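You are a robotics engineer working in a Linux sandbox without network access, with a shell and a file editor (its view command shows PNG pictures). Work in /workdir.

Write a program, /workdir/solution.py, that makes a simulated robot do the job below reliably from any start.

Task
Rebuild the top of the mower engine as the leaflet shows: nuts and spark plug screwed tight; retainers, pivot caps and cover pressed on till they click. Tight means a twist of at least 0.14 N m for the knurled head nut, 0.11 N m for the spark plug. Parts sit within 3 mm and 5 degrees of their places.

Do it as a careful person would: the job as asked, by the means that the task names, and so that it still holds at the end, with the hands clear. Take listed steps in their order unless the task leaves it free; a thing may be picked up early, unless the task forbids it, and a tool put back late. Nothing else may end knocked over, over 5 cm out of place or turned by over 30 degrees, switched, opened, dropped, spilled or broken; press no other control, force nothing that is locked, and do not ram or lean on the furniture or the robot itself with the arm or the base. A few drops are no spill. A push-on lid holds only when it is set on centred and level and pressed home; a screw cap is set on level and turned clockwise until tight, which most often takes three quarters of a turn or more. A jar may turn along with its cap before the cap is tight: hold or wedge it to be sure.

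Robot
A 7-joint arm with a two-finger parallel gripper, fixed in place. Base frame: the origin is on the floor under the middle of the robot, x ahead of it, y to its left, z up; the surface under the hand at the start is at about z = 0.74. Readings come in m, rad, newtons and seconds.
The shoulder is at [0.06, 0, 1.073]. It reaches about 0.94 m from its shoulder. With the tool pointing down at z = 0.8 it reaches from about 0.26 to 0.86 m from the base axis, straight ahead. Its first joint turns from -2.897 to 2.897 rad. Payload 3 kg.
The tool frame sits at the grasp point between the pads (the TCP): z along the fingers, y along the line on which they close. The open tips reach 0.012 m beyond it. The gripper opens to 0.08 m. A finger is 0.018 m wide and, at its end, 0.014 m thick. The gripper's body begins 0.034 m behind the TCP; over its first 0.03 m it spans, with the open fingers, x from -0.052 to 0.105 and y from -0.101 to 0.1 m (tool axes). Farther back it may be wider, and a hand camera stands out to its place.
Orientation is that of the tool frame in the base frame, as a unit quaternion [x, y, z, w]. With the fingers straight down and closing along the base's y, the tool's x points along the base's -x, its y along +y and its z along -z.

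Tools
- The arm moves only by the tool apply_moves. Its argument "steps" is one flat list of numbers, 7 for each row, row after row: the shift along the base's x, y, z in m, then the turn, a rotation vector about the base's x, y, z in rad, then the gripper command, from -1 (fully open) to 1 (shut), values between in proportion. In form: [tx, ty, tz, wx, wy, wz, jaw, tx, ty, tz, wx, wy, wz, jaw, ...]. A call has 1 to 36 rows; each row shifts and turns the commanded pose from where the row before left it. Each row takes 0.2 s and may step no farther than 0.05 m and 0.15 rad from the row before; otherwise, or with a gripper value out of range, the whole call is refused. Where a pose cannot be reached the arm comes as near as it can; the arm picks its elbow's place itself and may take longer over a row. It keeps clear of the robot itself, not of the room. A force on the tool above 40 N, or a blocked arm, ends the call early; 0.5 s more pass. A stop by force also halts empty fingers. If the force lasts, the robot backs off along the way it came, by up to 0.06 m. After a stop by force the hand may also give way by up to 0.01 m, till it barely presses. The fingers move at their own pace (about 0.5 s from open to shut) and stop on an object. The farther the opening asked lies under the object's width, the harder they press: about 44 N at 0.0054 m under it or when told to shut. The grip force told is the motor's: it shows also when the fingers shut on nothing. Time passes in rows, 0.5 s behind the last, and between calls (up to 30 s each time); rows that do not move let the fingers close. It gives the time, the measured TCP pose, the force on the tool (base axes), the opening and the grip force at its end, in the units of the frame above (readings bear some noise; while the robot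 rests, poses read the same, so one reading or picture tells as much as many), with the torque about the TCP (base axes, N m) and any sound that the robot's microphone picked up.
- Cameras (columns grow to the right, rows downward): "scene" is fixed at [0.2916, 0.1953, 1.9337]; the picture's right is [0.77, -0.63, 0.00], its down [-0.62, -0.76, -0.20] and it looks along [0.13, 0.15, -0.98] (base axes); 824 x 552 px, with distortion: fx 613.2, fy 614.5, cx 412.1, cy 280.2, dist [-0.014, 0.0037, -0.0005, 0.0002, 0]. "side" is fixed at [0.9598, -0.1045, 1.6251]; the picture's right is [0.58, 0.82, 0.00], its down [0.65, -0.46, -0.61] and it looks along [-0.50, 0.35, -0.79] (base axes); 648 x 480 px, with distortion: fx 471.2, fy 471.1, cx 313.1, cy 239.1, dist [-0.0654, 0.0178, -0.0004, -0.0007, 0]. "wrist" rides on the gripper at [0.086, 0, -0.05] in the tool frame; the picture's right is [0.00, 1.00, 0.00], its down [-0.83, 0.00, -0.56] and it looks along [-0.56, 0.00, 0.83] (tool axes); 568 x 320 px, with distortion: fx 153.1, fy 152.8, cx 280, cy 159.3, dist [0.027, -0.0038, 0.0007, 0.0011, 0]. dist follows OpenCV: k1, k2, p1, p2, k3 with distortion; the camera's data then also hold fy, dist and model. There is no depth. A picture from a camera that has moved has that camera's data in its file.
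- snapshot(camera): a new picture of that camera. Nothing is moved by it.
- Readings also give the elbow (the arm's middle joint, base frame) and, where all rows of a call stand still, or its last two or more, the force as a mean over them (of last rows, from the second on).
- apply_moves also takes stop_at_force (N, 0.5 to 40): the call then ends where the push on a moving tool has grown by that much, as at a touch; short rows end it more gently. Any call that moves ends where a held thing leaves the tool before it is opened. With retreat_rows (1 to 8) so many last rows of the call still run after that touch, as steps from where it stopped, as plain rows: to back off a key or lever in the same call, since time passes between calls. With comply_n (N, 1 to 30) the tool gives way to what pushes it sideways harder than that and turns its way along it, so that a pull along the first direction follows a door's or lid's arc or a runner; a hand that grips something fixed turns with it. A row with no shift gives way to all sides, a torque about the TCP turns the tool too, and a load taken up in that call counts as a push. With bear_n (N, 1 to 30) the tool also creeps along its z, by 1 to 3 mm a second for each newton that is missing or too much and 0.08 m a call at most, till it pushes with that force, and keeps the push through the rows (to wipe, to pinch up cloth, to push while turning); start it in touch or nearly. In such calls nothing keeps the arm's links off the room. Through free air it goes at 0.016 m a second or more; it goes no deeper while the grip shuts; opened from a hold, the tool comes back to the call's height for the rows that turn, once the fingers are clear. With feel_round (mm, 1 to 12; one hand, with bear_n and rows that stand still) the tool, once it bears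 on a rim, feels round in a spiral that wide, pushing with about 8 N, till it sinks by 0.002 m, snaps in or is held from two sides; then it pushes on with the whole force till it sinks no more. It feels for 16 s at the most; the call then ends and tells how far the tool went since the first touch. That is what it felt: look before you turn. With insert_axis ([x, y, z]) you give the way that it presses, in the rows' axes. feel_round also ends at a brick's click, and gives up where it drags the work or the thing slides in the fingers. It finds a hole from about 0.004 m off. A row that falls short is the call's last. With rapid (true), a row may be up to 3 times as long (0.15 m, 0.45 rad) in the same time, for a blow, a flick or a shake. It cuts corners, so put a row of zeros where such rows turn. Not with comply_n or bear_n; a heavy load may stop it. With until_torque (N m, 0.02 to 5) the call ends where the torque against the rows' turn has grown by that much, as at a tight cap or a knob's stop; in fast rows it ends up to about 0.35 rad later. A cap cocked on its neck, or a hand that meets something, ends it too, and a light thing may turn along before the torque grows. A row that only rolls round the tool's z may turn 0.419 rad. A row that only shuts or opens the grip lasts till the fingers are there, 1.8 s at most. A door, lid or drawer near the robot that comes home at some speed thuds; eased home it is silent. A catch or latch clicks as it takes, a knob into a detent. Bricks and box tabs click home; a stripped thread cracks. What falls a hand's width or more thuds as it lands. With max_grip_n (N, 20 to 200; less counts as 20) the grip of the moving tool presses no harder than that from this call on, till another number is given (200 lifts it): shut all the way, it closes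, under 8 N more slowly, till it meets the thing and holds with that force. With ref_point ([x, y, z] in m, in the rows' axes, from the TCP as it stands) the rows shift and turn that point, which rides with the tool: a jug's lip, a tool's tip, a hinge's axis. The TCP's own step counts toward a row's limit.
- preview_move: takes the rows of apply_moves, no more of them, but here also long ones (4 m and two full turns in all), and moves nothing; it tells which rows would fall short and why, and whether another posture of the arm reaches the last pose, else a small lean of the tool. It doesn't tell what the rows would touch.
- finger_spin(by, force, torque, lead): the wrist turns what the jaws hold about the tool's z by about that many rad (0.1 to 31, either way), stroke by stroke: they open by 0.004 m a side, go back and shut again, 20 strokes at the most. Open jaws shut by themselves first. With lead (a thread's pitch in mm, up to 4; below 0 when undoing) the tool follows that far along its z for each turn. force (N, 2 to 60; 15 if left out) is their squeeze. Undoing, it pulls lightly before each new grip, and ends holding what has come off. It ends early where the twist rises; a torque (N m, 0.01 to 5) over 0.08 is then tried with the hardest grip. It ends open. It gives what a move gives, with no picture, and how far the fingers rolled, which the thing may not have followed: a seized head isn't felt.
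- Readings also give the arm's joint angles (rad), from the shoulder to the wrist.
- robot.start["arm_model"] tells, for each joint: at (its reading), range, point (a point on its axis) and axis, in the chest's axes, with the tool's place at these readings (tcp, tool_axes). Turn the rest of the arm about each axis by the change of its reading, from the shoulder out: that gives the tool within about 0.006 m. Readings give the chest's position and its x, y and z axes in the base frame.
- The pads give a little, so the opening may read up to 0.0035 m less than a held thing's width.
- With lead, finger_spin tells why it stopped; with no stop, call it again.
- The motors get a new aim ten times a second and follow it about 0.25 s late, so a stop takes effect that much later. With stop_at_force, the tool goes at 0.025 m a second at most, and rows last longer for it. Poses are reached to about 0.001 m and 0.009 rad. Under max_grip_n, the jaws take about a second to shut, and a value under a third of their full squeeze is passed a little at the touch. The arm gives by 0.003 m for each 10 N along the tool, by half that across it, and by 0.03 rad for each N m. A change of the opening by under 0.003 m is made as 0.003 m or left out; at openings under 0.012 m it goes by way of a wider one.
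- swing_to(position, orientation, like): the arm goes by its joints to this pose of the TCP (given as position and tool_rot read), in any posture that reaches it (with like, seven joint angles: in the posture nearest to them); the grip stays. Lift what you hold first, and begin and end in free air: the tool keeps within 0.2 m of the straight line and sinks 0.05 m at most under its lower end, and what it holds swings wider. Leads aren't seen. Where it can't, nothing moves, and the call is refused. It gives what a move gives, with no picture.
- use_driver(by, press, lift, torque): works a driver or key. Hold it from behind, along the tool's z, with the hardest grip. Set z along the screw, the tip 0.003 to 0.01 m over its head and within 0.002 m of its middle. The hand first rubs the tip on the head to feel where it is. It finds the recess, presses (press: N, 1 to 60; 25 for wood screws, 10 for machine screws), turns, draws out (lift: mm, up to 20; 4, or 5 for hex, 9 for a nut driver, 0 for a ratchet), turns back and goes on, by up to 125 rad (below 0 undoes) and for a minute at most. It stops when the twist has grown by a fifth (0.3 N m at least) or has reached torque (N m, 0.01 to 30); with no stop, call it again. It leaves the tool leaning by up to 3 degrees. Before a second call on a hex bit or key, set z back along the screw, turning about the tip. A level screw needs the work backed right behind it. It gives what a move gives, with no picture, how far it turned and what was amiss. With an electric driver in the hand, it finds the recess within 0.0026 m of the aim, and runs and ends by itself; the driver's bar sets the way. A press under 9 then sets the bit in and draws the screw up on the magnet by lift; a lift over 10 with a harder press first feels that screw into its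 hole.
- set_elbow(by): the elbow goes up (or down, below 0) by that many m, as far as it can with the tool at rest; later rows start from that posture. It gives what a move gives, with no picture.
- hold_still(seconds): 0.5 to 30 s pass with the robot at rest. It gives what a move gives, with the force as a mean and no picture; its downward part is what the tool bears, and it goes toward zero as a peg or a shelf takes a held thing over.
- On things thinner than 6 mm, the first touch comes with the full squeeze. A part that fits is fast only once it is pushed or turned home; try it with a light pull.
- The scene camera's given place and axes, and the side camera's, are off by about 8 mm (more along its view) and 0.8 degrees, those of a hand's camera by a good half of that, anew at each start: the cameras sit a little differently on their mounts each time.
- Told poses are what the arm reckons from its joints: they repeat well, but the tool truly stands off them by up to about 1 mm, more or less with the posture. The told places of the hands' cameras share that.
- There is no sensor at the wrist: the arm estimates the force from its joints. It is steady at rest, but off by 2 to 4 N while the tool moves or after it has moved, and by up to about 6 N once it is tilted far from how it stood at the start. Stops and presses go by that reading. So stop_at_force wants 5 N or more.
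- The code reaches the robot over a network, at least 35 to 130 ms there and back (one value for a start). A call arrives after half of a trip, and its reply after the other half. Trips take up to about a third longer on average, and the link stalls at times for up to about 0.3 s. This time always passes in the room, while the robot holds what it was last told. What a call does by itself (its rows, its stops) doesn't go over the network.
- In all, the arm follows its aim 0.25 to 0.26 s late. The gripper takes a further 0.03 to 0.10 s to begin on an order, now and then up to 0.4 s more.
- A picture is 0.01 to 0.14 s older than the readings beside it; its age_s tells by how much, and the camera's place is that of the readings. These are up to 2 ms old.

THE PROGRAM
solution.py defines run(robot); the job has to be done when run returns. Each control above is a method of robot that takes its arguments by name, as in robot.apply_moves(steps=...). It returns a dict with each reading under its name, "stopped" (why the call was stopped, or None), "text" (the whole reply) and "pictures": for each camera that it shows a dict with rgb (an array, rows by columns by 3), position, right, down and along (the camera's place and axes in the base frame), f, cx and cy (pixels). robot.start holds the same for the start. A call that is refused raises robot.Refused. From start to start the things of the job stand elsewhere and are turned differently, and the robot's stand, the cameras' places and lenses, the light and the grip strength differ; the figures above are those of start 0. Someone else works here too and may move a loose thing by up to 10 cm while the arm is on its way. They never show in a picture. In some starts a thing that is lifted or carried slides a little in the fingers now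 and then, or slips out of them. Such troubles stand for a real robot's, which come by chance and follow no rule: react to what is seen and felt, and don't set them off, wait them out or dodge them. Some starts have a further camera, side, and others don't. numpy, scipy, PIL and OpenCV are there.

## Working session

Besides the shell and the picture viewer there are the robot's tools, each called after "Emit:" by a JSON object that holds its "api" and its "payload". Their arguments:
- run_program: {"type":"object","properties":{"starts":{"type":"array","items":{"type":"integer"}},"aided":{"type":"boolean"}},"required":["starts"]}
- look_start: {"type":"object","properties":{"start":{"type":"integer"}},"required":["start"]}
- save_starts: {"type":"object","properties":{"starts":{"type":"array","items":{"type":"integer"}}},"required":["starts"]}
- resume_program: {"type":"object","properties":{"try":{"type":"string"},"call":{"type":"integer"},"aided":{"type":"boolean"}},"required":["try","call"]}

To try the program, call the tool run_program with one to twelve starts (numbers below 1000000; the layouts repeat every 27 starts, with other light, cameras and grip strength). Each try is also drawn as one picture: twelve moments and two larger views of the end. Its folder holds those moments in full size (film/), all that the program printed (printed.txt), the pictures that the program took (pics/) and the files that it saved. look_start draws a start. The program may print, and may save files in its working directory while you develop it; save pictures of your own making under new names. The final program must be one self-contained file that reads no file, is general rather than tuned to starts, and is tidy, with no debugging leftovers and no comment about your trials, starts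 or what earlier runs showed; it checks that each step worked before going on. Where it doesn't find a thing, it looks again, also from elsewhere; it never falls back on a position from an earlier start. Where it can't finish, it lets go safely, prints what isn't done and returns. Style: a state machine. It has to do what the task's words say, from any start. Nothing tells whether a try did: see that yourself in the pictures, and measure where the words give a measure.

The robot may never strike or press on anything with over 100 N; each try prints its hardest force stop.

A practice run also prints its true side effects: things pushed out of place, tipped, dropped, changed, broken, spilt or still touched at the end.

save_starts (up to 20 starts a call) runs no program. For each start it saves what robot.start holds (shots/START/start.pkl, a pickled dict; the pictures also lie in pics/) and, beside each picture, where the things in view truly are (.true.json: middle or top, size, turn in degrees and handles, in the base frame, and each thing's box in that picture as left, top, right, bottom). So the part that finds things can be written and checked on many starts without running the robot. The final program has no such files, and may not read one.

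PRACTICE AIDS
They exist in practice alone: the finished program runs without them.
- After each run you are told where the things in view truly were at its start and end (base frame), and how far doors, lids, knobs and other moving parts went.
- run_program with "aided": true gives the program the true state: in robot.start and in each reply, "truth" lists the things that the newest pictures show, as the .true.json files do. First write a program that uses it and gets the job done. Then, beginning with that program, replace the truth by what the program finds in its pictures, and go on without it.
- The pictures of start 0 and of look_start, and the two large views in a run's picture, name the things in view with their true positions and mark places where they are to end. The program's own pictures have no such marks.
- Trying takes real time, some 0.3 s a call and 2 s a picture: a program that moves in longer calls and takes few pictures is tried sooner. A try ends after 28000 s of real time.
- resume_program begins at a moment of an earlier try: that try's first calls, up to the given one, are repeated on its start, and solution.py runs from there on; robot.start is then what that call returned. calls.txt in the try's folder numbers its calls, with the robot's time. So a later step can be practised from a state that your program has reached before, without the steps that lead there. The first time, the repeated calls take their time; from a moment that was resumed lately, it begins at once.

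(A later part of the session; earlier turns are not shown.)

```bash
cd /workdir; cat src/g_arm.py src/h_plan.py
```

```text
# ------------------------------------------------------------------------------------------------
# Moving
# ------------------------------------------------------------------------------------------------

def between(a, b, step, angle):
    """Evenly spaced poses from a (left out) to b, at most step (mm) and angle apart."""
    shift, twist = b.p - a.p, rotvec(b.R @ a.R.T)
    count = int(np.ceil(max(np.linalg.norm(shift) / (step * MM), np.linalg.norm(twist) / angle, 1e-6)))
    return [Pose(a.p + shift * k / count, turn(twist, k / count) @ a.R) for k in range(1, count + 1)]


class Arm:
    """The robot's controls in terms of poses and millimetres, and its latest readings."""

    SHUT = 0.0

    def __init__(self, robot):
        self.robot = robot
        self.chain = Chain(robot.start)
        self.mount = np.zeros(6)
        self.read(robot.start)
        self.aim, self.aim_known = self.pose, False
        self.opening = min(self.gap, 80.0) if robot.start["grip_force"] < 3 else self.SHUT
        self.eye = self.pose.inverse() @ View(robot.snapshot(camera="wrist")["pictures"]["wrist"]).told

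    def read(self, reply):
        self.reply, self.chain.effort = reply, 0
        self.pose = Pose(reply["position"], Rotation.from_quat(reply["tool_rot"]).as_matrix())
        self.joints = np.array(reply["joint angles"])
        self.gap = reply["finger_gap"] / MM
        self.force = np.array(reply.get("mean force", reply["ft_force"]))
        self.twist = reply["wrist_torque"][2]
        self.stopped = reply["stopped"] or any("out of reach" in name for name in reply)
        self.stalled = "torque grew" in str(self.stopped)
        self.dropped = "left the tool" in str(self.stopped)
        self.snapped = any(word in str(reply.get("heard", "")) for word in ("snap", "click"))

    def send(self, stops, **options):
        """Runs one row for each (pose, opening); False if the robot stopped short."""
        for first in range(0, len(stops), 36):
            steps = []
            for pose, opening in stops[first:first + 36]:
                steps += [*(pose.p - self.aim.p), *rotvec(pose.R @ self.aim.R.T), 1 - opening / 40]
                self.aim, self.opening = pose, opening
            try:
                self.read(self.robot.apply_moves(steps=[float(v) for v in steps], **options))
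            except self.robot.Refused as refusal:
                self.aim, self.aim_known = self.pose, False
                raise Trouble(f"a move was refused ({refusal})") from refusal
            if self.stopped or "bear_n" in options:
                self.aim, self.aim_known = self.pose, False
            if self.stopped:
                return False
        return True

    def follow(self, poses, step=40.0, **options):
        """Goes along straight lines through the poses; False if the robot stopped short."""
        rows = [self.aim]
        for pose in poses:
            rows += between(rows[-1], pose, step, 0.14) + [pose]
        return self.send([(pose, self.opening) for pose in rows[1:] + rows[-1:]], **options)

    def glide(self, *poses, step=40.0):
        """Goes through free air."""
        if not self.follow(poses, step):
            raise Trouble("the arm was stopped on its way")
        self.learn()

    def learn(self):
        """Learns from the readings of a free tool where the commanded pose stands."""
        shift, twist = self.pose.p - self.aim.p, rotvec(self.pose.R @ self.aim.R.T)
        if np.linalg.norm(shift) > 20 * MM:
            self.aim = self.pose
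            raise Trouble("the arm fell short of its goal")
        gain = 0.4 if self.aim_known and np.linalg.norm(shift) < 2 * MM else 1.0
        self.aim = Pose(self.aim.p + gain * shift, turn(twist, gain) @ self.aim.R)
        self.aim_known = True

    def settle(self, pose, step=40.0):
        """Glides to the pose and corrects what is left."""
        for _ in range(3):
            self.glide(pose, step=step)
            if (np.linalg.norm(self.pose.p - pose.p) < 0.55 * MM
                    and np.linalg.norm(rotvec(self.pose.R @ pose.R.T)) < 0.009):
                break

    def touch(self, pose, newtons=6.0, careful=100.0):
        """Goes toward the pose, most slowly for the last stretch (mm); True if it met something."""
        left = self.aim.p - pose.p
        near = pose.shifted(left * min(1, careful * MM / (np.linalg.norm(left) + 1e-9)))
        rows = between(self.aim, near, 5, 0.1) + between(near, pose, 2.4, 0.1) + [pose] * 2
        return not self.send([(row, self.opening) for row in rows], stop_at_force=newtons)

    def press(self, newtons, rows=10, **options):
        """Bears on the work along the fingers; True if it was heard to click home."""
        self.send([(self.aim, self.opening)] * rows, bear_n=newtons, **options)
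        return self.snapped

    def rolls(self, start, angle, opening):
        """Rows that turn an upright tool about its own axis and let it come to rest."""
        count = int(abs(angle) / 0.4) + 1
        return [(start.spun(angle * min(k, count) / count), opening) for k in range(1, count + 2)]

    def centred(self, pose):
        """The pose, shifted toward where the fixed thing between the jaws has drawn the tool."""
        across = self.pose.R[:, 1] * [1, 1, 0]
        return pose.shifted(across * (across @ (self.pose.p - pose.p)) / 2)

    def swing(self, pose, joints):
        """Goes to the pose by the joints; False if the robot finds no way."""
        try:
            self.read(self.robot.swing_to(
                position=pose.p.tolist(), orientation=Rotation.from_matrix(pose.R).as_quat().tolist(),
                like=joints.tolist()))
        except self.robot.Refused:
            return False
        self.aim, self.aim_known = self.pose, False
        if self.stopped:
            raise Trouble("a swing was stopped")
        return True

    def grip(self, opening, **options):
        self.send([(self.aim, float(np.clip(opening, 0, 80)))], **options)

    def look(self):
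        picture = self.robot.snapshot(camera="wrist")["pictures"]["wrist"]
        return View(picture, self.mount, self.pose, self.gap)

    def overview(self):
        return View(self.robot.snapshot(camera="scene")["pictures"]["scene"])

    def viewpoint(self, target, yaw, pitch, distance):
        """The tool pose that has the target in the middle of the picture, distance (mm) away."""
        R = pointing(yaw, pitch)
        return Pose(target - R @ self.eye(0, 0, distance), R)


# ------------------------------------------------------------------------------------------------
# Grasps
# ------------------------------------------------------------------------------------------------

@dataclass(eq=False)
class Grasp:
    tool: Pose          # the tool in the thing's frame before the jaws close ...
    held: Pose          # ... and after they have pulled the thing straight
    width: float
    opening: float
    cost: float = 0.0


@dataclass
class Seat:
    """A place where the jaws can close on a thing, in the frame of its patch on the table."""
    width: float
    tips: float         # height of the finger tips, and the highest that still gives a hold
    highest: float
    yaws: tuple
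    ys: tuple = (0,)
    spare: float = 9.0
    skew: float = 0.0   # degrees by which the closing jaws may turn the thing
    cost: float = 0.0
    floor: float = 0.0  # height of what lies under the finger tips

    def grasp(self, kind, y, yaw, pitch, skew=0.0, roll=0.0, aside=0.0, spare=None, along=None):
        opening = min(self.width / np.cos(skew) + 18 * abs(np.tan(skew)) + (spare or self.spare), 80)
        along = np.clip(pitch / (6 * DEG), -3.5, 3.5) if along is None else along
        height = max(self.tips, self.floor + 2 + (9 - along * np.sign(pitch)) * np.sin(abs(pitch))
                     + (opening / 2 + 14 + abs(aside)) * np.sin(abs(roll)))
        if height + self.width / 2 * np.sin(abs(roll)) > self.highest:
            return None
        frame = kind.rest.inverse() @ at(0, y, height)
        held = frame @ at(R=pointing(yaw, pitch)) @ at(-along, 0, -12)
        tool = (frame @ at(R=pointing(yaw + skew, pitch) @ turn([1, 0, 0], roll))
                @ at(-along, aside, -12))
        return Grasp(tool, held, self.width, opening,
                     self.cost + (abs(pitch) / 2 + abs(skew) / 3 + abs(roll)) / DEG + abs(y - self.ys[0]) / 3)


ANY_YAW, ACROSS, ALONG = tuple(range(0, 360, 15)), (90, 270), (0, 180)
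SEATS = {
    HEAD: [Seat(59, 35.5, 40, ACROSS, (1,), 15, floor=33.7)],
    COVER: [Seat(66.4, 38, 45, ACROSS, (0,), 14), Seat(18, 58, 63, ANY_YAW, (0,), 14, 8, 10, 55)],
    ROCKER: [Seat(16, 2, 7, ACROSS, (0, -12, 12, -23, 23), skew=40),
             Seat(66, 2, 7, ALONG, spare=14, skew=14, cost=10)],
    PLUG: [Seat(13, 3, 8.5, ACROSS, (-10, -20, -30, 33), 11, 35, 10), Seat(23, 3, 8.5, ACROSS, (12,), 9, 30, 10),
           Seat(70, 3, 8.5, ALONG, spare=10, cost=30)],
    ROD: [Seat(6, ROD_LENGTH - 14, ROD_LENGTH, ACROSS, spare=14),
          Seat(6, ROD_LENGTH - 14, ROD_LENGTH, ANY_YAW, spare=14, cost=15)],
    LYING_ROD: [Seat(6, 1, 5, ACROSS, (0, -25, 25, -50, 50), 14, 25, floor=-0.9)],
    NUT: [Seat(18, 6, 13, ANY_YAW, spare=10)],
    SPRING: [Seat(20, 11, 14, ANY_YAW)],
    RETAINER: [Seat(20, 2, 5.8, ANY_YAW)],
    CAP: [Seat(14.6, 7.5, 12, ANY_YAW)],
}
SEATS |= {kind: [Seat(2 * kind.half[0], 3, 8, ANY_YAW if kind.round else ACROSS, spare=12, skew=10),
                 Seat(2 * kind.half[-1], 3, 8, ALONG, spare=12, skew=10, cost=10)] for kind in FALLEN}


def plain_grasps(kind, seats=None, pitches=(0, -10, 10, -20, 18, -30, -40)):
    grasps = [seat.grasp(kind, y, yaw * DEG, pitch * DEG) for seat in seats or SEATS[kind]
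              for y in seat.ys for yaw in seat.yaws for pitch in pitches]
    return [grasp for grasp in grasps if grasp]


def mounting_grasps(kind):
    """The holds from which a thing can be put in its place."""
    if kind is PLUG:
        tools = [PLUG.rest.inverse() @ at(0, -13, 16.5, pointing(-90 * DEG, -pitch * DEG)) for pitch in (35, 42, 28)]
        return [Grasp(tool, tool, 13, 24, 7 * k) for k, tool in enumerate(tools)]
    if kind is ROD:
        return plain_grasps(kind)
    return plain_grasps(kind, [replace(SEATS[kind][0], ys=SEATS[kind][0].ys[:1])], (0,))


def tipping_grasps(kind):
    """The holds from which a fallen thing can be tipped so far that it falls into its next rest."""
    if kind is LYING_ROD:
        seat, = SEATS[kind]
        holds = [(seat.grasp(kind, -48, 270 * DEG, -pitch * DEG), pitch) for pitch in (35, 25, 42, 15)]
        ends = [kind.rest.inverse().moved(yaw=yaw) @ kind.rest for yaw in (0, np.pi)]
        return [replace(hold, tool=end @ hold.tool, cost=abs(pitch - 35)) for hold, pitch in holds for end in ends]
    held = kind.righted.rest.inverse() @ at(0, 0, 18, pointing(270 * DEG, 25 * DEG))
    width, ahead = 2 * kind.half[0], 4 if kind.proper.round and not kind.round else 2
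    yaws = ANY_YAW if kind.round else ACROSS if kind.righted.righted else (270,)
    return [Grasp(kind.rest.inverse() @ at(z=16.5).moved(yaw=yaw * DEG) @ at(ahead, R=pointing(0, pitch * DEG)),
                  held, width, min(width + 12, 80), pitch + 42) for yaw in yaws for pitch in (-42, -37)]


def makeshift_grasp(kind, genes):
    """A skewed, leant and lopsided hold from nine numbers between 0 and 1; None if it is no hold."""
    seat = SEATS[kind][int(genes[0] * len(SEATS[kind]))]
    pitch, skew, roll, aside, spare, along = 2 * genes[3:9] - 1
    spare = 5.5 + abs(spare) * (seat.spare - 5.5)
    yaw = 360 * genes[2] if kind.round else seat.yaws[int(genes[2] * len(seat.yaws))]
    return seat.grasp(kind, seat.ys[int(genes[1] * len(seat.ys))], yaw * DEG, (40 * pitch - 12) * DEG,
                      skew * seat.skew * DEG, roll * 16 * DEG * (kind not in (HEAD, COVER)),
                      aside * (spare / 2 - 1.5), spare, 4 * along)


def load_balls(thing):
    """Balls that cover a thing, in the frame in which its pose is given."""
    points = []
    for low, high, radius in thing.kind.boxes:
        ticks = [np.unique(np.linspace(a, b, int((b - a) / 16) + 2)) for a, b in zip(low, high)]
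        points.append(lattice(*ticks, 0)[:, :3])
        points += [ring(*corner, radius, 6) for corner in lattice(*[t[[0, -1]] for t in ticks[:2]], ticks[2], 0)[:, :3]]
    points = np.unique(np.vstack(points), axis=0)
    return np.c_[thing.pose.points(points) / MM, np.full(len(points), 4.0)]


# ------------------------------------------------------------------------------------------------
# Planning
# ------------------------------------------------------------------------------------------------

@dataclass
class Spot:
    """A tool pose with its posture, and the way from there up to where the arm can swing freely."""
    pose: Pose
    joints: np.ndarray
    way: list
    top_joints: np.ndarray


class Planner:
    """Knows where everything stands and finds ways for the arm that keep clear of it."""

    HOVER = 50.0
    MOST_TWIST = 1.25   # of the upper arm, in a posture that is chosen freely
    SWIVELS = (0.0, 0.45, -0.45, 0.8, -0.8)

    def __init__(self, chain, table, things, care=6.0):
        self.chain, self.table, self.things = chain, table, things
        self.care = care    # the room that the hand's body is given; the arm gets twice as much
        foot = Pose(np.r_[chain.shoulder[:2], table])
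        self.body = [Solid(foot, *upright(100, -100, 220)), Solid(foot, *upright(130, 220, 420))]

    def rate(self, poses, gap, but=(), load=None, seed=None, swivel=None):
        """The room (mm) to spare at each tool pose, below 0 if there is none, and the postures."""
        solids = solids_of(thing for thing in self.things if thing not in but)
        balls = np.array([hand_balls(one, self.care) for one in np.atleast_1d(gap)])
        if load is not None:
            balls = np.concatenate([balls, load_balls(load)[None]], 1)
        radii = balls[0, :, 3]
        centres = (np.array([pose.p for pose in poses])[:, None]
                   + balls[..., :3] @ np.array([pose.R.T for pose in poses]) * MM)
        spare = room(solids + self.body, centres, radii)
        spare[((centres[..., 2] - self.table) / MM - radii).min(1) < -0.5] = -99
        q, some = np.zeros((len(poses), 7)), np.flatnonzero(spare > -10)
        if len(some):
            seed = None if seed is None else np.broadcast_to(seed, q.shape)[some]
            swivel = None if swivel is None else np.broadcast_to(swivel, len(q))[some]
            q[some], good = self.chain.solve([poses[k] for k in some], swivel, seed)
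            good &= abs(q[some, 2]) < (self.MOST_TWIST if seed is None else np.pi)
            centres, radii = self.chain.arm_balls(q[some])
            radii = radii + 2 * self.care
            good &= ((centres[..., 2] - self.table) / MM - radii).min(1) > 0
            spare[some] = np.where(good, np.minimum(spare[some], room(solids, centres, radii)), -99)
        return spare, q

    def passes(self, start, joints, poses, gap, but=(), load=None, margin=0.0):
        """The posture at the end of straight lines through the poses, or None if they are barred."""
        path = [start]
        for pose in poses:
            path += between(path[-1], pose, 12, 0.1)
        rolls = np.cumsum([0] + [rotvec(a.R.T @ b.R)[2] for a, b in zip(path, path[1:])])
        spare, q = self.rate(path, gap, but, load, joints + np.outer(rolls, np.eye(7)[6]))
        smooth = abs(np.diff(q, axis=0)).max() < 0.5
        least = min(max(spare[0], -8) - 0.5, max(spare[-1] - 0.5, 0), margin)
        return q[-1] if smooth and spare[1:].min() >= least else None

    def way_up(self, pose, joints, gap, load=None):
        """A Spot for the pose, or None if there is no way from it up above everything."""
        balls = np.vstack([hand_balls(gap, self.care)] + ([] if load is None else [load_balls(load)]))
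        azimuth, radius = self.chain.azimuth(pose.p), self.chain.radius(pose.p)
        lean = rotvec(pose.R @ pointing(bearing(pose.R)).T)
        tops = []
        for aside, wanted, upright_share in itertools.product(
                (0, 0.25, -0.25), (np.clip(radius, 0.38, 0.7), 0.62, 0.48), (0, 1)):
            R = turn(UP, aside) @ turn(lean, -upright_share) @ pose.R
            height = self.table + (320 - ((balls[:, :3] @ R[2]) - balls[:, 3]).min()) * MM
            tops.append(Pose(np.r_[self.chain.shoulder[:2], max(height, pose.p[2])]
                             + wanted * heading(azimuth + aside), R))
        spare, _ = self.rate(tops, gap, (), load, joints)
        tops = [top for top, free in zip(tops, spare) if free > 0][:8]
        for shift in (0 * UP, 50 * UP, -50 * pose.R[:, 2], 120 * UP, -120 * pose.R[:, 2], 220 * UP):
            first = pose.shifted(shift * MM)
            halfway = self.passes(pose, joints, [first], gap, (), load)
            for top in tops if halfway is not None else ():
                end = self.passes(first, halfway, [top], gap, (), load)
                if end is not None and abs(end[2]) < max(1.4, abs(joints[2]) + 0.2):
                    return Spot(pose, joints, [first, top], end)
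        return None

    def first(self, poses, gap, load=None, suits=None):
        """The Spot of the first of the tool poses that has room and whose posture suits, or None."""
        for swivel in self.SWIVELS:
            spare, q = self.rate(poses, gap, (), load, swivel=swivel)
            for k in np.flatnonzero(spare >= 0)[:24]:
                spot = (suits is None or suits(poses[k], q[k])) and self.way_up(poses[k], q[k], gap, load)
                if spot:
                    return spot
        return None

    def grasps(self, thing, choice, but=()):
        """(grasp, posture) for those of the grasps that have room, the most promising first."""
        for swivel in self.SWIVELS:
            spare, q = self.rate([thing.pose @ grasp.tool for grasp in choice],
                                 [grasp.opening for grasp in choice], (thing, *but), swivel=swivel)
            cost = ([grasp.cost for grasp in choice] + 10 * np.maximum(abs(q[:, 6]) - 2.2, 0)
                    + 30 * np.maximum(1.0 - q[:, 3], 0) + 70 * np.maximum(q[:, 3] - 2.65, 0)
                    + 40 * np.maximum(0.3 - abs(q[:, 5]), 0) - 12 / self.care * np.minimum(spare, 8))
            yield from [(choice[k], q[k]) for k in np.argsort(cost) if spare[k] >= 0][:10 if swivel else 20]

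    def makeshift_grasps(self, thing):
        """Holds for a thing in a tight corner, bred from random ones for the room that they leave."""
        dice, bred = np.random.default_rng(0), []
        brood = dice.random((3000, 10))
        for spread in (0.12, 0.1, 0.07, 0.05, 0.04, 0.03, 0.02, 0):
            grasps = [makeshift_grasp(thing.kind, genes) for genes in brood]
            brood, grasps = brood[[bool(grasp) for grasp in grasps]], list(filter(None, grasps))
            swivels = np.take(self.SWIVELS, np.int32(brood[:, 9] * len(self.SWIVELS)))
            spare, q = self.rate([thing.pose @ grasp.tool for grasp in grasps],
                                 [grasp.opening for grasp in grasps], (thing,), swivel=swivels)
            merit = np.minimum(spare, 5) - [0.03 * grasp.cost for grasp in grasps] - 10 * np.maximum(0.8 - q[:, 3], 0)
            best = np.argsort(-merit)[:40]
            bred += [grasps[k] for k in best if spare[k] >= 0]
            brood = np.clip(brood[np.tile(best, 12)] + spread * dice.normal(size=(480, 10)), 0, 0.999)
            note("bred", thing.kind.name, spare=spare[best[0]], q4=q[best[0], 3], swivel=swivels[best[0]], n=len(bred)) if not spread else None
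        return bred

    def approach(self, thing, grasp, joints, load=None):
        """The Spot from which the tool goes straight to the grasp and comes back, or None."""
        tool = thing.pose @ grasp.tool
        inward = -heading(self.chain.azimuth(tool.p))
        for back in (-tool.R[:, 2], UP, unit(UP + 0.5 * inward), unit(UP - 0.5 * inward)):
            hover = tool.shifted(back * self.HOVER * MM)
            there = self.passes(tool, joints, [hover], grasp.opening, (thing,))
            if there is not None:
                spot = self.way_up(hover, there, grasp.opening, load)
                if spot:
                    return spot
        return None
```

```bash
cd /workdir; cat src/j_skills.py
```

```text
# ------------------------------------------------------------------------------------------------
# Mounting the parts
# ------------------------------------------------------------------------------------------------

@dataclass(eq=False)
class Step:
    kind: Kind
    place: tuple        # of the part's origin, in the frame of the head or else of the deck
    turns: tuple        # yaws that it may have there; for round parts, the tool's bearings
    lift: float         # how far above its place it is lined up
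    opening: float      # of the fingers when they let go
    sweep: float = 0.0  # degrees by which the tool turns it clockwise at one go
    frame: Pose = None  # for a place that is not on the engine

    @property
    def on_head(self):
        return self.kind not in (GASKET, HEAD, NUT)


HEAD_TOP = 35.5
TIGHT = 0.22        # N m: more than nuts and plug need, less than the pads slip at
NUT_TURNS, PLUG_TURNS = 6.3, 4.2
STEPS = [Step(GASKET, (0, 0, 1.5), (0,), 60, 10), Step(HEAD, (0, 0, HEAD_TOP), (0,), 52, 76),
         Step(NUT, (-48, 33, HEAD_TOP), (218, 38), 34, 24, 98),
         Step(NUT, (48, -33, HEAD_TOP), (220, 190, 250, 160, 280), 34, 24, 165),
         Step(NUT, (48, 33, HEAD_TOP), (240, 60), 34, 24, 98),
         Step(NUT, (-48, -33, HEAD_TOP), (220, 190, 250, 160, 280), 34, 24, 165),
         Step(PLUG, (0, PLUG_Y, -12), (140, 155, 125, 70, 85, 55, 110, 170, 40, 95, 185, 200, 25, 10, 215, -5), 36, 30, 35),
         *[Step(SPRING, (x, 0, 0), (90 - 45 * np.sign(x), 270 - 45 * np.sign(x)), 56, 24) for x in SIDES],
         *[Step(RETAINER, (x, 0, 20), (90 - 45 * np.sign(x), 270 - 45 * np.sign(x)), 36, 24) for x in SIDES],
         *[Step(ROD, (x, ROD_Y, 30.5 - ROD_LENGTH), (90, 270), 150, 12) for x in SIDES],
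         *[Step(ROCKER, (x, POST_Y, 30.5), (0, 180), 30, 19) for x in SIDES],
         *[Step(CAP, (x, POST_Y, 34.2), (180, 0), 26, 20) for x in SIDES],
         Step(COVER, (0, 26.8, 0), (0, 180), 64, 80)]


class Fitter(Scooper):
    """Knows how each kind of part is mounted, fastened and checked."""
    turned = 0.0  # DEVONLY

    def __init__(self, robot):
        super().__init__(robot)
        self.fast = False       # whether the part of the present step is known to hold
        self.turned = 0.0       # the turns that it has been given

    def base(self, step):
        if step.frame or not step.on_head:
            return step.frame or self.deck
        heads = [thing.pose for thing in self.mounted if thing.kind is HEAD]
        return heads[0] if heads else self.deck.raised(HEAD_TOP)

    def tool_at(self, step, load, yaw):
        """The tool pose that has the load in its place."""
        place, held = self.base(step).moved(*step.place, yaw), load.pose.inverse()
        if step.kind.round or step.kind in (ROD, PLUG):
            place = place.moved(yaw=-bearing(held.R))
        return place @ held

    def retreat(self, step, tool):
        """Where the tool draws back to after it has let go."""
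        if step.kind is GASKET:
            return tool.shifted(self.deck.R @ [-18, -18, 0] * MM)
        return tool @ at(z=-32 if step.kind is PLUG else -50)

    def plan_mount(self, step, load, gap):
        """(yaw, spot above the place) from which the load can be mounted, or None."""
        planner = self.planner
        slanted = step.kind in (PLUG, ROD) and abs(load.pose.R[2, 2]) < 0.7
        near = () if slanted or step.frame else self.mounted + self.all_of(BLOCK)
        axis = self.base(step)(*step.place)
        tops = {self.tool_at(step, load, yaw * DEG).raised(step.lift): yaw * DEG for yaw in step.turns}

        def suits(top, joints):
            down = top.raised(-step.lift + 4 * (step.kind is PLUG))
            path = [down.spun(-share * step.sweep * DEG, axis) for share in np.linspace(0, 1, 5)]
            path.append(self.retreat(step, path[-1]))
            return planner.passes(top, joints, path, step.opening, near) is not None

        spot = planner.first(list(tops), gap, load, suits)
        return spot and (tops[spot.pose], spot)

    def usable(self, step):
        """A test of whether a grasp lets the hand mount the part."""
        known = {}

        def test(grasp):
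            load = Thing(step.kind, grasp.held.inverse())
            key = tuple(np.round(self.tool_at(step, load, 0).points(100 * np.eye(3)), 4).flat)
            if key not in known:
                known[key] = self.plan_mount(step, load, grasp.width)
            return known[key]

        return test

    def measure_head(self):
        """The head has some play on its studs, so its holes are measured once it is screwed down."""
        head, = self.all_of(HEAD)
        views = [view for yaw in (0, 180) if (view := self.view_of(head.pose(0, 20), 170, -30, (yaw,)))]
        if views:
            found = fit(views, head_holes_drawing, self.deck.raised(HEAD_TOP), (0.001, 0.001, 0, 0, 0, 0.01), (3, 2, 1.5))
            note("head", n=len(views), match=found.match, seen=found.seen, at=self.deck.local(found.pose.p), yaw=wrap(found.pose.yaw - self.deck.yaw) / DEG)
            if found.match > 0.55:
                head.pose = found.pose

    def measure_load(self, view):
        """Sees whether the load has slid down between the fingers."""
        load, pose = self.load, view.hand @ self.load.pose
        held, *slid = (fit([view], load.kind.drawing, pose.raised(-slide), (0.0003, 0.0003, 0.002, 0, 0, 0), (3, 2, 1.5))
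                       for slide in range(0, 13, 3))
        found = max(slid, key=lambda found: found.match)
        note("load", load.kind.name, held=held.match, match=found.match, seen=found.seen, slide=(pose.p - found.pose.p)[2] / MM)
        if found.match > max(held.match + 0.15, 0.45) and found.pose.p[2] < pose.p[2] - 1.5 * MM:
            load.pose = view.hand.inverse() @ pose.raised((found.pose.p - pose.p)[2] / MM)

    def measure_rod(self, view):
        """Finds the held rod's tip; the rod stands partly off the pads' middle, partly it leans."""
        pose = view.hand @ self.load.pose
        poses = [pose.shifted(shift * MM) for shift in lattice(*[np.arange(-10, 10.1, 0.8)] * 2, (0,), 0)[:, :3]]
        eye = pose.local(view.camera.p)
        score = contrast(view, poses, rod_tip_drawing(eye)) - contrast(view, poses, flanks(0, 0, 3, -22, -6, eye, 6)) / 2
        found = fit([view], rod_tip_drawing, poses[np.argmax(score)], ROUND, (1.5, 1.5))
        note("rod tip", match=found.match, shift=(found.pose.p - pose.p) @ view.hand.R / MM)
        if found.match > 0.5:
            lean = turn(np.cross(found.pose.p - pose.p, UP), 0.5 / (ROD_LENGTH * MM))
            self.load.pose = view.hand.inverse() @ Pose(found.pose.p, lean @ pose.R)

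    def line_up(self, step):
        """Brings the load above its place and measures both; returns the tool's pose at the place."""
        plan = self.plan_mount(step, self.load, self.arm.gap)
        if plan is None:
            raise Trouble(f"the {step.kind.name} cannot be brought to its place")
        yaw, spot = plan
        self.travel(spot)
        if step.kind is GASKET:
            self.measure_held_gasket()
            return self.tool_at(step, self.load, yaw)
        view = self.arm.look()
        if step.kind is ROD:
            self.measure_rod(view)
        else:
            self.measure_load(view)
        return self.tool_at(step, self.load, yaw)

    def lower(self, goal, careful, newtons=6.0):
        """Lowers the load till it rests, slowly from a height (mm) on; returns how high it rests."""
        arm = self.arm
        arm.settle(goal.raised(self.above(goal)), 15)
        for _ in range(3):
            height = self.above(goal)
            arm.touch(goal.raised(-5), newtons, careful + 8)
            note("lower", above=self.above(goal), off=goal.local(arm.pose.p)[:2], force=arm.force)
            if arm.dropped:
                raise Trouble(f"the {self.load.kind.name} slipped out of the fingers")
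            if self.above(goal) < 2.5 or height - self.above(goal) < 1.5:
                break
        return self.above(goal)

    def feel_in(self, goal, newtons, **options):
        """Feels round for the hole or the pin that the load has missed."""
        clicked = self.arm.press(newtons, feel_round=3, **options)
        note("feel", above=self.above(goal), off=goal.local(self.arm.pose.p), clicked=clicked)
        return clicked

    def is_fast(self):
        """Tries the load with a light pull."""
        arm = self.arm
        start = arm.aim
        before = arm.pose.p[2]
        arm.follow([start.raised(3)], 1)
        risen = (arm.pose.p[2] - before) / MM
        note("pull", risen=risen, force=arm.force)
        arm.follow([start], 1)
        return risen < 1.5

    def leave(self, step, pose=None):
        """Lets go of the mounted load and draws back."""
        thing = self.let_go(step.opening)
        thing.pose = pose or Pose(self.base(step)(*step.place), thing.pose.level().R)
        self.mounted.append(thing)
        self.arm.glide(self.retreat(step, self.arm.pose), step=12)
        return thing

    # Parts that are only set in place

    def peck(self, goal, rim, depth, spacing):
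        """Tries places round the goal till the load passes a rim and goes down to depth (mm above it)."""
        arm = self.arm
        for shift in np.vstack([ring(0, 0, 0, k * spacing, count) for k, count in enumerate((1, 6, 10, 14))]):
            there = goal.shifted(self.deck.R @ shift * MM)
            arm.settle(there.raised(np.clip(self.above(goal) + 4, rim + 4, rim + 16)), 15)
            if not arm.touch(there.raised(depth), 5) or self.above(goal) < depth + 6:
                return
            note("peck", shift=shift, above=self.above(goal), force=arm.force)
            if arm.dropped:
                raise Trouble(f"the {self.load.kind.name} slipped out of the fingers")
        raise Trouble(f"the {self.load.kind.name} does not go down into its place")

    def mount_gasket(self, step):
        arm = self.arm
        self.peck(self.line_up(step), 44, 18, 1.2)
        thing = self.let_go(step.opening)
        thing.pose = self.deck.moved(*step.place)
        self.mounted.append(thing)
        arm.glide(self.retreat(step, arm.aim), step=4)

    def mount_head(self, step):
        goal = self.line_up(step)
        if self.lower(goal, 48, 9) > 12:
            self.feel_in(goal, 10)
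            self.arm.touch(self.arm.aim.raised(-self.above(goal) - 4), 9)
        if self.above(goal) > 12:
            raise Trouble("the head does not go down over the studs")
        self.leave(step, self.deck.moved(*step.place))

    def mount_spring(self, step):
        goal = self.line_up(step)
        if self.lower(goal, 34) > 12:
            raise Trouble("the spring does not go over the valve")
        self.leave(step)

    def mount_rod(self, step):
        goal = self.line_up(step)
        if self.lower(goal, ROD_LENGTH - 30.5 + 8) > 90:
            self.feel_in(goal, 6, insert_axis=[0.0, 0.0, -1.0])
            self.arm.touch(self.arm.aim.raised(-self.above(goal) - 4), 6)
        if self.above(goal) > 55:
            slid = max(self.above(goal) - (ROD_LENGTH - 30.5), 0) % 10
            self.load.pose = self.load.pose.moved(z=-slid)
            raise Trouble("the push rod does not go into its hole")
        self.leave(step)

    def mount_rocker(self, step):
        goal = self.line_up(step)
        if self.lower(goal, 20) > 3.5:
            self.feel_in(goal, 6)
        if self.above(goal) > 3.5:
            raise Trouble("the rocker does not go over its post")
        self.leave(step)

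    # Parts that click home

    def mount_push_fit(self, step):
        arm, name = self.arm, step.kind.name
        goal = self.line_up(step)
        height = self.lower(goal, {RETAINER: 14, CAP: 17, COVER: 58}[step.kind], 7)
        clicked = arm.snapped
        if height > 3.5:
            clicked |= self.feel_in(goal, 10)
        if self.above(goal) > 4.5 or apart(arm.pose.p, goal.p) > 4.5 and not clicked:
            raise Trouble(f"the {name} does not go on")
        clicked = clicked or arm.press(24) or arm.press(30)
        note("pressed", above=self.above(goal), clicked=clicked, force=arm.force)
        arm.follow([arm.aim.raised(arm.force[2] / 2.5)], 3)
        arm.aim = arm.pose
        if not clicked and not self.is_fast():
            raise Trouble(f"the {name} does not click home")
        self.fast = True
        self.leave(step)

    def fasten_push_fit(self, step, thing):
        """Presses a part home with the finger tips, after it has got away from between them."""
        arm, top = self.arm, max(high[2] for _, high, _ in step.kind.boxes)
        home = Pose(thing.pose(z=top + 12), pointing(self.base(step).yaw + step.turns[0] * DEG))
        self.come_down_on(home.raised(16), 9)
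        arm.touch(home, 7)
        if self.above(home) > 3.5 or not (arm.press(24) or arm.press(30) or self.above(home) < 0.8):
            raise Trouble(f"the {step.kind.name} does not click home")
        arm.glide(arm.aim.raised(50), step=12)

    # Parts that are screwed

    def start_thread(self, step, goal):
        """Turns the load clockwise under a light push till its thread has caught."""
        arm, axis, self.turned = self.arm, self.base(step)(*step.place), 0.0
        for _ in range(3):
            start = arm.aim
            arm.follow([start.raised(-1).spun(-share * step.sweep * DEG, axis) for share in np.linspace(0, 1, 4)])
            arm.follow([arm.aim.raised(1)])
            if self.is_fast():
                return
            arm.follow([start.raised(2).spun(-share * step.sweep * DEG, axis) for share in np.linspace(1, 0, 4)])
            arm.touch(start.raised(-4), 5)
        raise Trouble(f"the {step.kind.name}'s thread does not catch")

    def screw(self, start, sweep, opening, turns, most):
        """Turns a part clockwise, hold after hold, by most turns at the most; True once it is tight.

        The torque reading is noisy, so it counts only when the part has had about the turns that
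        its thread takes, and only if it passes TIGHT in several strokes.
        """
        arm, stalls = self.arm, []
        self.come_down_on(start, opening)
        for _ in range(int(most * 2 * np.pi / sweep)):
            arm.grip(arm.SHUT)
            start = arm.centred(start)
            held = arm.gap > 8
            arm.send(arm.rolls(start, -sweep, arm.SHUT), until_torque=TIGHT)
            if not held or arm.gap < 8 or (arm.stopped and not arm.stalled):
                raise Trouble("the fingers lost their hold while screwing")
            start = arm.centred(start)
            gone = wrap(bearing(start.R) - bearing(arm.pose.R) - sweep / 2) + sweep / 2
            stalls.append(arm.stalled and (2 if gone < 45 * DEG else 1))
            self.turned += sweep / (2 * np.pi)
            note("stall", len(stalls), turned=self.turned, gone=gone / DEG, gap=arm.gap, twist=arm.twist) if arm.stalled else None
            arm.grip(opening)
            if (self.turned > turns and sum(stalls[-4:]) >= 7
                    or self.turned > turns + 1.5 and np.count_nonzero(stalls[-5:]) >= 3):
                return True
            if not arm.send([(start.spun(-gone), opening)] + arm.rolls(start.spun(-gone), gone, opening)):
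                raise Trouble("the fingers met something while screwing")
            arm.learn()
        return False

    def come_down_on(self, tool, opening):
        """Brings the open fingers round a part on the engine."""
        arm = self.arm
        if np.linalg.norm(arm.pose.p - tool.p) > 16 * MM:
            spot = self.planner.first([tool.raised(55)], opening)
            if spot is None:
                raise Trouble("a part on the engine cannot be reached from above")
            self.travel(spot, opening)
        arm.opening = opening
        arm.settle(tool.raised(max(self.above(tool), 0)))
        if self.above(tool) > 2 and arm.touch(tool, 8, 30):
            raise Trouble("the fingers met something on their way down to the engine")
        arm.settle(tool)

    def mount_nut(self, step):
        goal = self.line_up(step)
        if not 4 < self.lower(goal, 13, 5) < 15:
            raise Trouble("the nut does not meet its stud")
        self.start_thread(step, goal)
        self.let_go(step.opening)
        self.mounted.append(Thing(NUT, Pose(self.deck(*step.place), turn(UP, bearing(goal.R)))))

    def fasten_nut(self, step, nut):
        start = Pose(nut.pose(z=25), pointing(nut.pose.yaw))
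        if not self.screw(start, step.sweep * DEG, step.opening, NUT_TURNS, 11):
            raise Trouble("the nut does not come tight")
        self.arm.glide(self.arm.aim.raised(50), step=12)

    def mount_plug(self, step):
        arm = self.arm
        goal = self.line_up(step)
        if self.lower(goal, 20, 5) > 8:
            self.feel_in(goal, 8, insert_axis=[0.0, 0.0, -1.0])
        if self.above(goal) > 8:
            raise Trouble("the spark plug does not go into its hole")
        self.start_thread(step, goal)
        self.leave(step)

    def fasten_plug(self, step, plug):
        """Runs the plug down by its insulator and tightens it by its hexagon, between the valves."""
        planner, sweep = self.planner, 80 * DEG
        tops = [Pose(plug.pose(z=106), pointing(self.base(step).yaw + yaw * DEG)) for yaw in (130, 310)]
        spot = planner.first(tops, 30, suits=lambda top, joints: planner.passes(
            top, joints, [top.raised(-69), top.raised(-69).spun(-sweep)], 30, self.mounted) is not None)
        if spot is None:
            raise Trouble("the spark plug cannot be reached from above")
        self.travel(spot, 22)
        self.screw(Pose(plug.pose(z=51), spot.pose.R), sweep, 20, PLUG_TURNS, 2.7 - self.turned)
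        if not self.screw(Pose(plug.pose(z=37), spot.pose.R), sweep, 29, PLUG_TURNS, 5.5):
            raise Trouble("the spark plug does not come tight")
        self.arm.glide(self.arm.aim.raised(60), step=12)

    def mount(self, step):
        skills = {GASKET: self.mount_gasket, HEAD: self.mount_head, NUT: self.mount_nut, PLUG: self.mount_plug,
                  SPRING: self.mount_spring, ROD: self.mount_rod, ROCKER: self.mount_rocker}
        skills.get(step.kind, self.mount_push_fit)(step)

    def fasten(self, step):
        skills = {NUT: self.fasten_nut, PLUG: self.fasten_plug, RETAINER: self.fasten_push_fit,
                  CAP: self.fasten_push_fit, COVER: self.fasten_push_fit}
        if step.kind in skills and not self.fast:
            skills[step.kind](step, self.mounted[-1])
        self.fast = True

    def inspect(self, step):
        """Looks, from several sides if need be, whether the last part is at its place."""
        thing, arm = self.mounted[-1], self.arm
        drawing = rod_top_drawing if step.kind is ROD else step.kind.drawing
        target = thing.pose(z=ROD_LENGTH * (step.kind is ROD))
        for yaw in (90, 270, 0, 180) if step.kind in (GASKET, HEAD) or not self.fast else (None, 90, 270, 0):
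            view = arm.look() if yaw is None else self.view_from(
                [arm.viewpoint(target, self.deck.yaw + (yaw + more) * DEG, 0, 175) for more in (0, -30, 30)])
            for height in () if view is None else (0,) if self.fast else (0, 3, 6, 9):
                found = fit([view], drawing, thing.pose.raised(height), ROUND if step.kind.round else FLAT, (4, 3, 2, 1.5))
                note("inspect", step.kind.name, yaw, height, match=found.match, seen=found.seen, at=thing.pose.local(found.pose.p), turn=wrap(found.pose.yaw - thing.pose.yaw) / DEG, share=colour_share(view, thing))
                if found.match > 0.55 and apart(found.pose.p, thing.pose.p) < 3.5:
                    return True
        return False
```

```bash
cd /workdir; cat src/k_job.py
```

```text
# ------------------------------------------------------------------------------------------------
# The job
# ------------------------------------------------------------------------------------------------

class State(Enum):
    LOCATE = auto()     # find the block and calibrate the camera
    SURVEY = auto()     # find the loose parts
    PREPARE = auto()    # move parts that are in the way now or would be out of reach later
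    FETCH = auto()      # take the part for the next step
    MOUNT = auto()      # put it in its place
    FASTEN = auto()     # screw it tight
    CHECK = auto()      # look whether it sits as it should
    RECOVER = auto()    # get clear after a step that did not work
    FINISH = auto()     # let go, get clear and tell what is not done
    DONE = auto()


class Job(Raker):
    detours = 0  # DEVONLY
    PATIENCE = 9        # troubles that are borne within one step

    def __init__(self, robot):
        super().__init__(robot)
        self.steps = list(STEPS)
        self.troubles = self.detours = 0
        self.state = State.LOCATE

    def run(self):
        while self.state is not State.DONE:
            checkpoint(self)
            try:
                self.state = getattr(self, "on_" + self.state.name.lower())()
            except (Trouble, ValueError, LookupError) as trouble:
                print(f"Trouble: {trouble}.")
                note("TROUBLE", trouble, "" if isinstance(trouble, Trouble) else __import__("traceback").format_exc()[-900:])
                self.troubles += 1
                self.state = State.RECOVER if self.troubles <= self.PATIENCE else State.FINISH

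    def on_locate(self):
        self.locate_block()
        return State.SURVEY

    def on_survey(self):
        self.survey()
        return State.PREPARE

    def on_prepare(self):
        if self.steps[0].kind is GASKET:
            self.make_room_for_gasket()
        elif self.steps[0].kind is HEAD:
            self.return_stand()
            self.kept_free = []
            self.clear_corners()
        elif self.steps[0].kind is PLUG:
            self.measure_head()
        return State.FETCH

    def on_fetch(self):
        step = self.steps[0]
        parts = [thing for thing in self.loose if thing.kind.proper is step.kind]
        if not parts:
            raise Trouble(f"no {step.kind.name} is in sight")
        if step.kind is GASKET:
            self.take_gasket(parts[0])
            return State.MOUNT
        for part in parts:
            if part.kind is step.kind and self.pick(part, mounting_grasps(step.kind), self.usable(step)):
                return State.MOUNT
        self.detours += 1
        if self.detours > self.PATIENCE:
            raise Trouble(f"there is no way to take the {step.kind.name} to its place")
        if not (parts[0].kind.righted and self.tip_up(parts[0])):
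            self.relocate(parts[0])
        return State.FETCH

    def on_mount(self):
        self.mount(self.steps[0])
        return State.FASTEN

    def on_fasten(self):
        self.fasten(self.steps[0])
        return State.CHECK

    def on_check(self):
        step = self.steps[0]
        if not self.inspect(step):
            self.mounted.pop()
            self.fast = False
            raise Trouble(f"the {step.kind.name} is not in its place")
        if not self.fast:
            return State.FASTEN
        self.steps.pop(0)
        self.troubles, self.detours, self.fast = 0, 0, False
        return State.PREPARE if self.steps else State.FINISH

    def on_recover(self):
        step, self.care = self.steps[0], 6.0
        lost = self.get_clear()
        if self.deck is None:
            return State.LOCATE
        if lost and lost.kind is step.kind and apart(lost.pose.p, self.base(step)(*step.place)) < 10:
            self.mounted.append(Thing(lost.kind, Pose(self.base(step)(*step.place), lost.pose.level().R)))
        elif lost:
            lost.pose = Pose.flat(*lost.patch.p[:2], self.level, lost.patch.yaw) @ lost.kind.rest
            self.loose.append(lost)
            self.search(lost)
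        elif self.load:
            again = self.load.kind is step.kind and self.troubles % 3 and self.usable(step)(self.grasp)
            if again or self.load.kind is GASKET:
                return State.MOUNT
            self.set_aside()
        if len(self.mounted) + len(self.steps) > len(STEPS):
            return State.CHECK
        return State.PREPARE if self.knows_all and self.troubles % 3 else State.SURVEY

    def on_finish(self):
        arm = self.arm
        with suppress(Trouble):
            if self.steps and self.get_clear() is None and self.load and self.load.kind is not GASKET:
                self.put_down(lambda there: True)
        with suppress(Trouble):
            if self.load:
                arm.touch(arm.aim.raised((self.level - arm.aim.p[2]) / MM), 6, 0)
                self.let_go(arm.gap + 12)
            self.rise()
        print("Not done: " + ", ".join(step.kind.name for step in self.steps) + "."
              if self.steps else "The engine's top is rebuilt.")
        return State.DONE

    def make_room_for_gasket(self):
        """Clears what would be in the way of the scoop, and brings the stand within reach."""
        (gasket,), (stand,) = self.all_of(GASKET), self.all_of(STAND)
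        self.slants = [slant for slant in SLANTS if self.plan_mount(STEPS[0], scooped(slant), 1.5)]
        way, hold, slant = self.plan_scoop(stand)
        self.kept_free = self.scoop_room(stand, way, hold, slant)
        for thing in [thing for thing in self.loose if thing is not gasket and self.in_the_way(thing.solids)]:
            self.relocate(thing)
        if way:
            if not self.measure_gasket(gasket, stand):
                raise Trouble("the gasket has been moved")
            way[0] = stand.pose
            self.stand_moves.append((way, hold))
            self.slide_stand(way, hold)
            gasket.pose = stand.pose.moved(y=20)

    def clear_corners(self):
        """Moves the parts that could not be reached any more once the head is on."""
        ahead = [Thing(HEAD, self.deck.raised(HEAD_TOP)), Thing(PLUG, self.deck.moved(0, PLUG_Y, HEAD_TOP - 12))]
        planner = Planner(self.chain, self.level, self.fixed + ahead)
        for thing in [thing for thing in self.loose if thing.kind not in (HEAD, ROD)]:
            if not self.plan_pick(thing, plain_grasps(thing.kind), planner=planner):
                self.relocate(thing)

    def relocate(self, thing, waiting=()):
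        """Moves a thing to a place from which it can be mounted, and first what is in its way."""
        note("relocate", thing.kind.name, at=self.deck.local(thing.pose.p))
        if not self.pick(thing, plain_grasps(thing.kind)):
            self.search(thing)
            if not (self.pick_cornered(thing, waiting, 6.0) or self.pick_cornered(thing, waiting, 2.5)
                    or self.rake(thing) and self.pick_cornered(thing, waiting, 6.0)):
                raise Trouble(f"the {thing.kind.name} cannot be reached")
        self.rise()
        self.care = 6.0
        self.set_aside()

    def pick_cornered(self, thing, waiting, care):
        """Picks a thing up by any hold, after moving the loose things that keep the hand from it."""
        choice, self.care = plain_grasps(thing.kind), care
        if self.pick(thing, choice + self.planner.makeshift_grasps(thing)):
            return True
        others = [other for other in self.loose if other.kind is not ROD and other not in (thing, *waiting)]
        planner = Planner(self.chain, self.level, [one for one in self.things if one not in others], care)
        choice += planner.makeshift_grasps(thing)
        plan, self.care = self.plan_pick(thing, choice, planner=planner), 6.0
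        if plan is None:
            return False
        grasp, spot = plan
        kept_free = self.kept_free
        self.kept_free = kept_free + self.sweep(between(spot.pose, thing.pose @ grasp.tool, 12, 0.1), grasp.opening)
        for other in [other for other in others if self.in_the_way(other.solids)]:
            self.relocate(other, (thing, *waiting))
        self.kept_free, self.care = kept_free, care
        return self.pick(thing, choice)

    def set_aside(self):
        """Puts the load down at a place from which it can be mounted."""
        kind = self.load.kind
        step = next(step for step in self.steps if step.kind is kind.proper)
        holds = tipping_grasps(kind) if kind.righted else list(filter(self.usable(step), mounting_grasps(kind)))
        self.put_down(lambda there: not holds or self.plan_pick(there, holds))


def run(robot):
    Job(robot).run()
```

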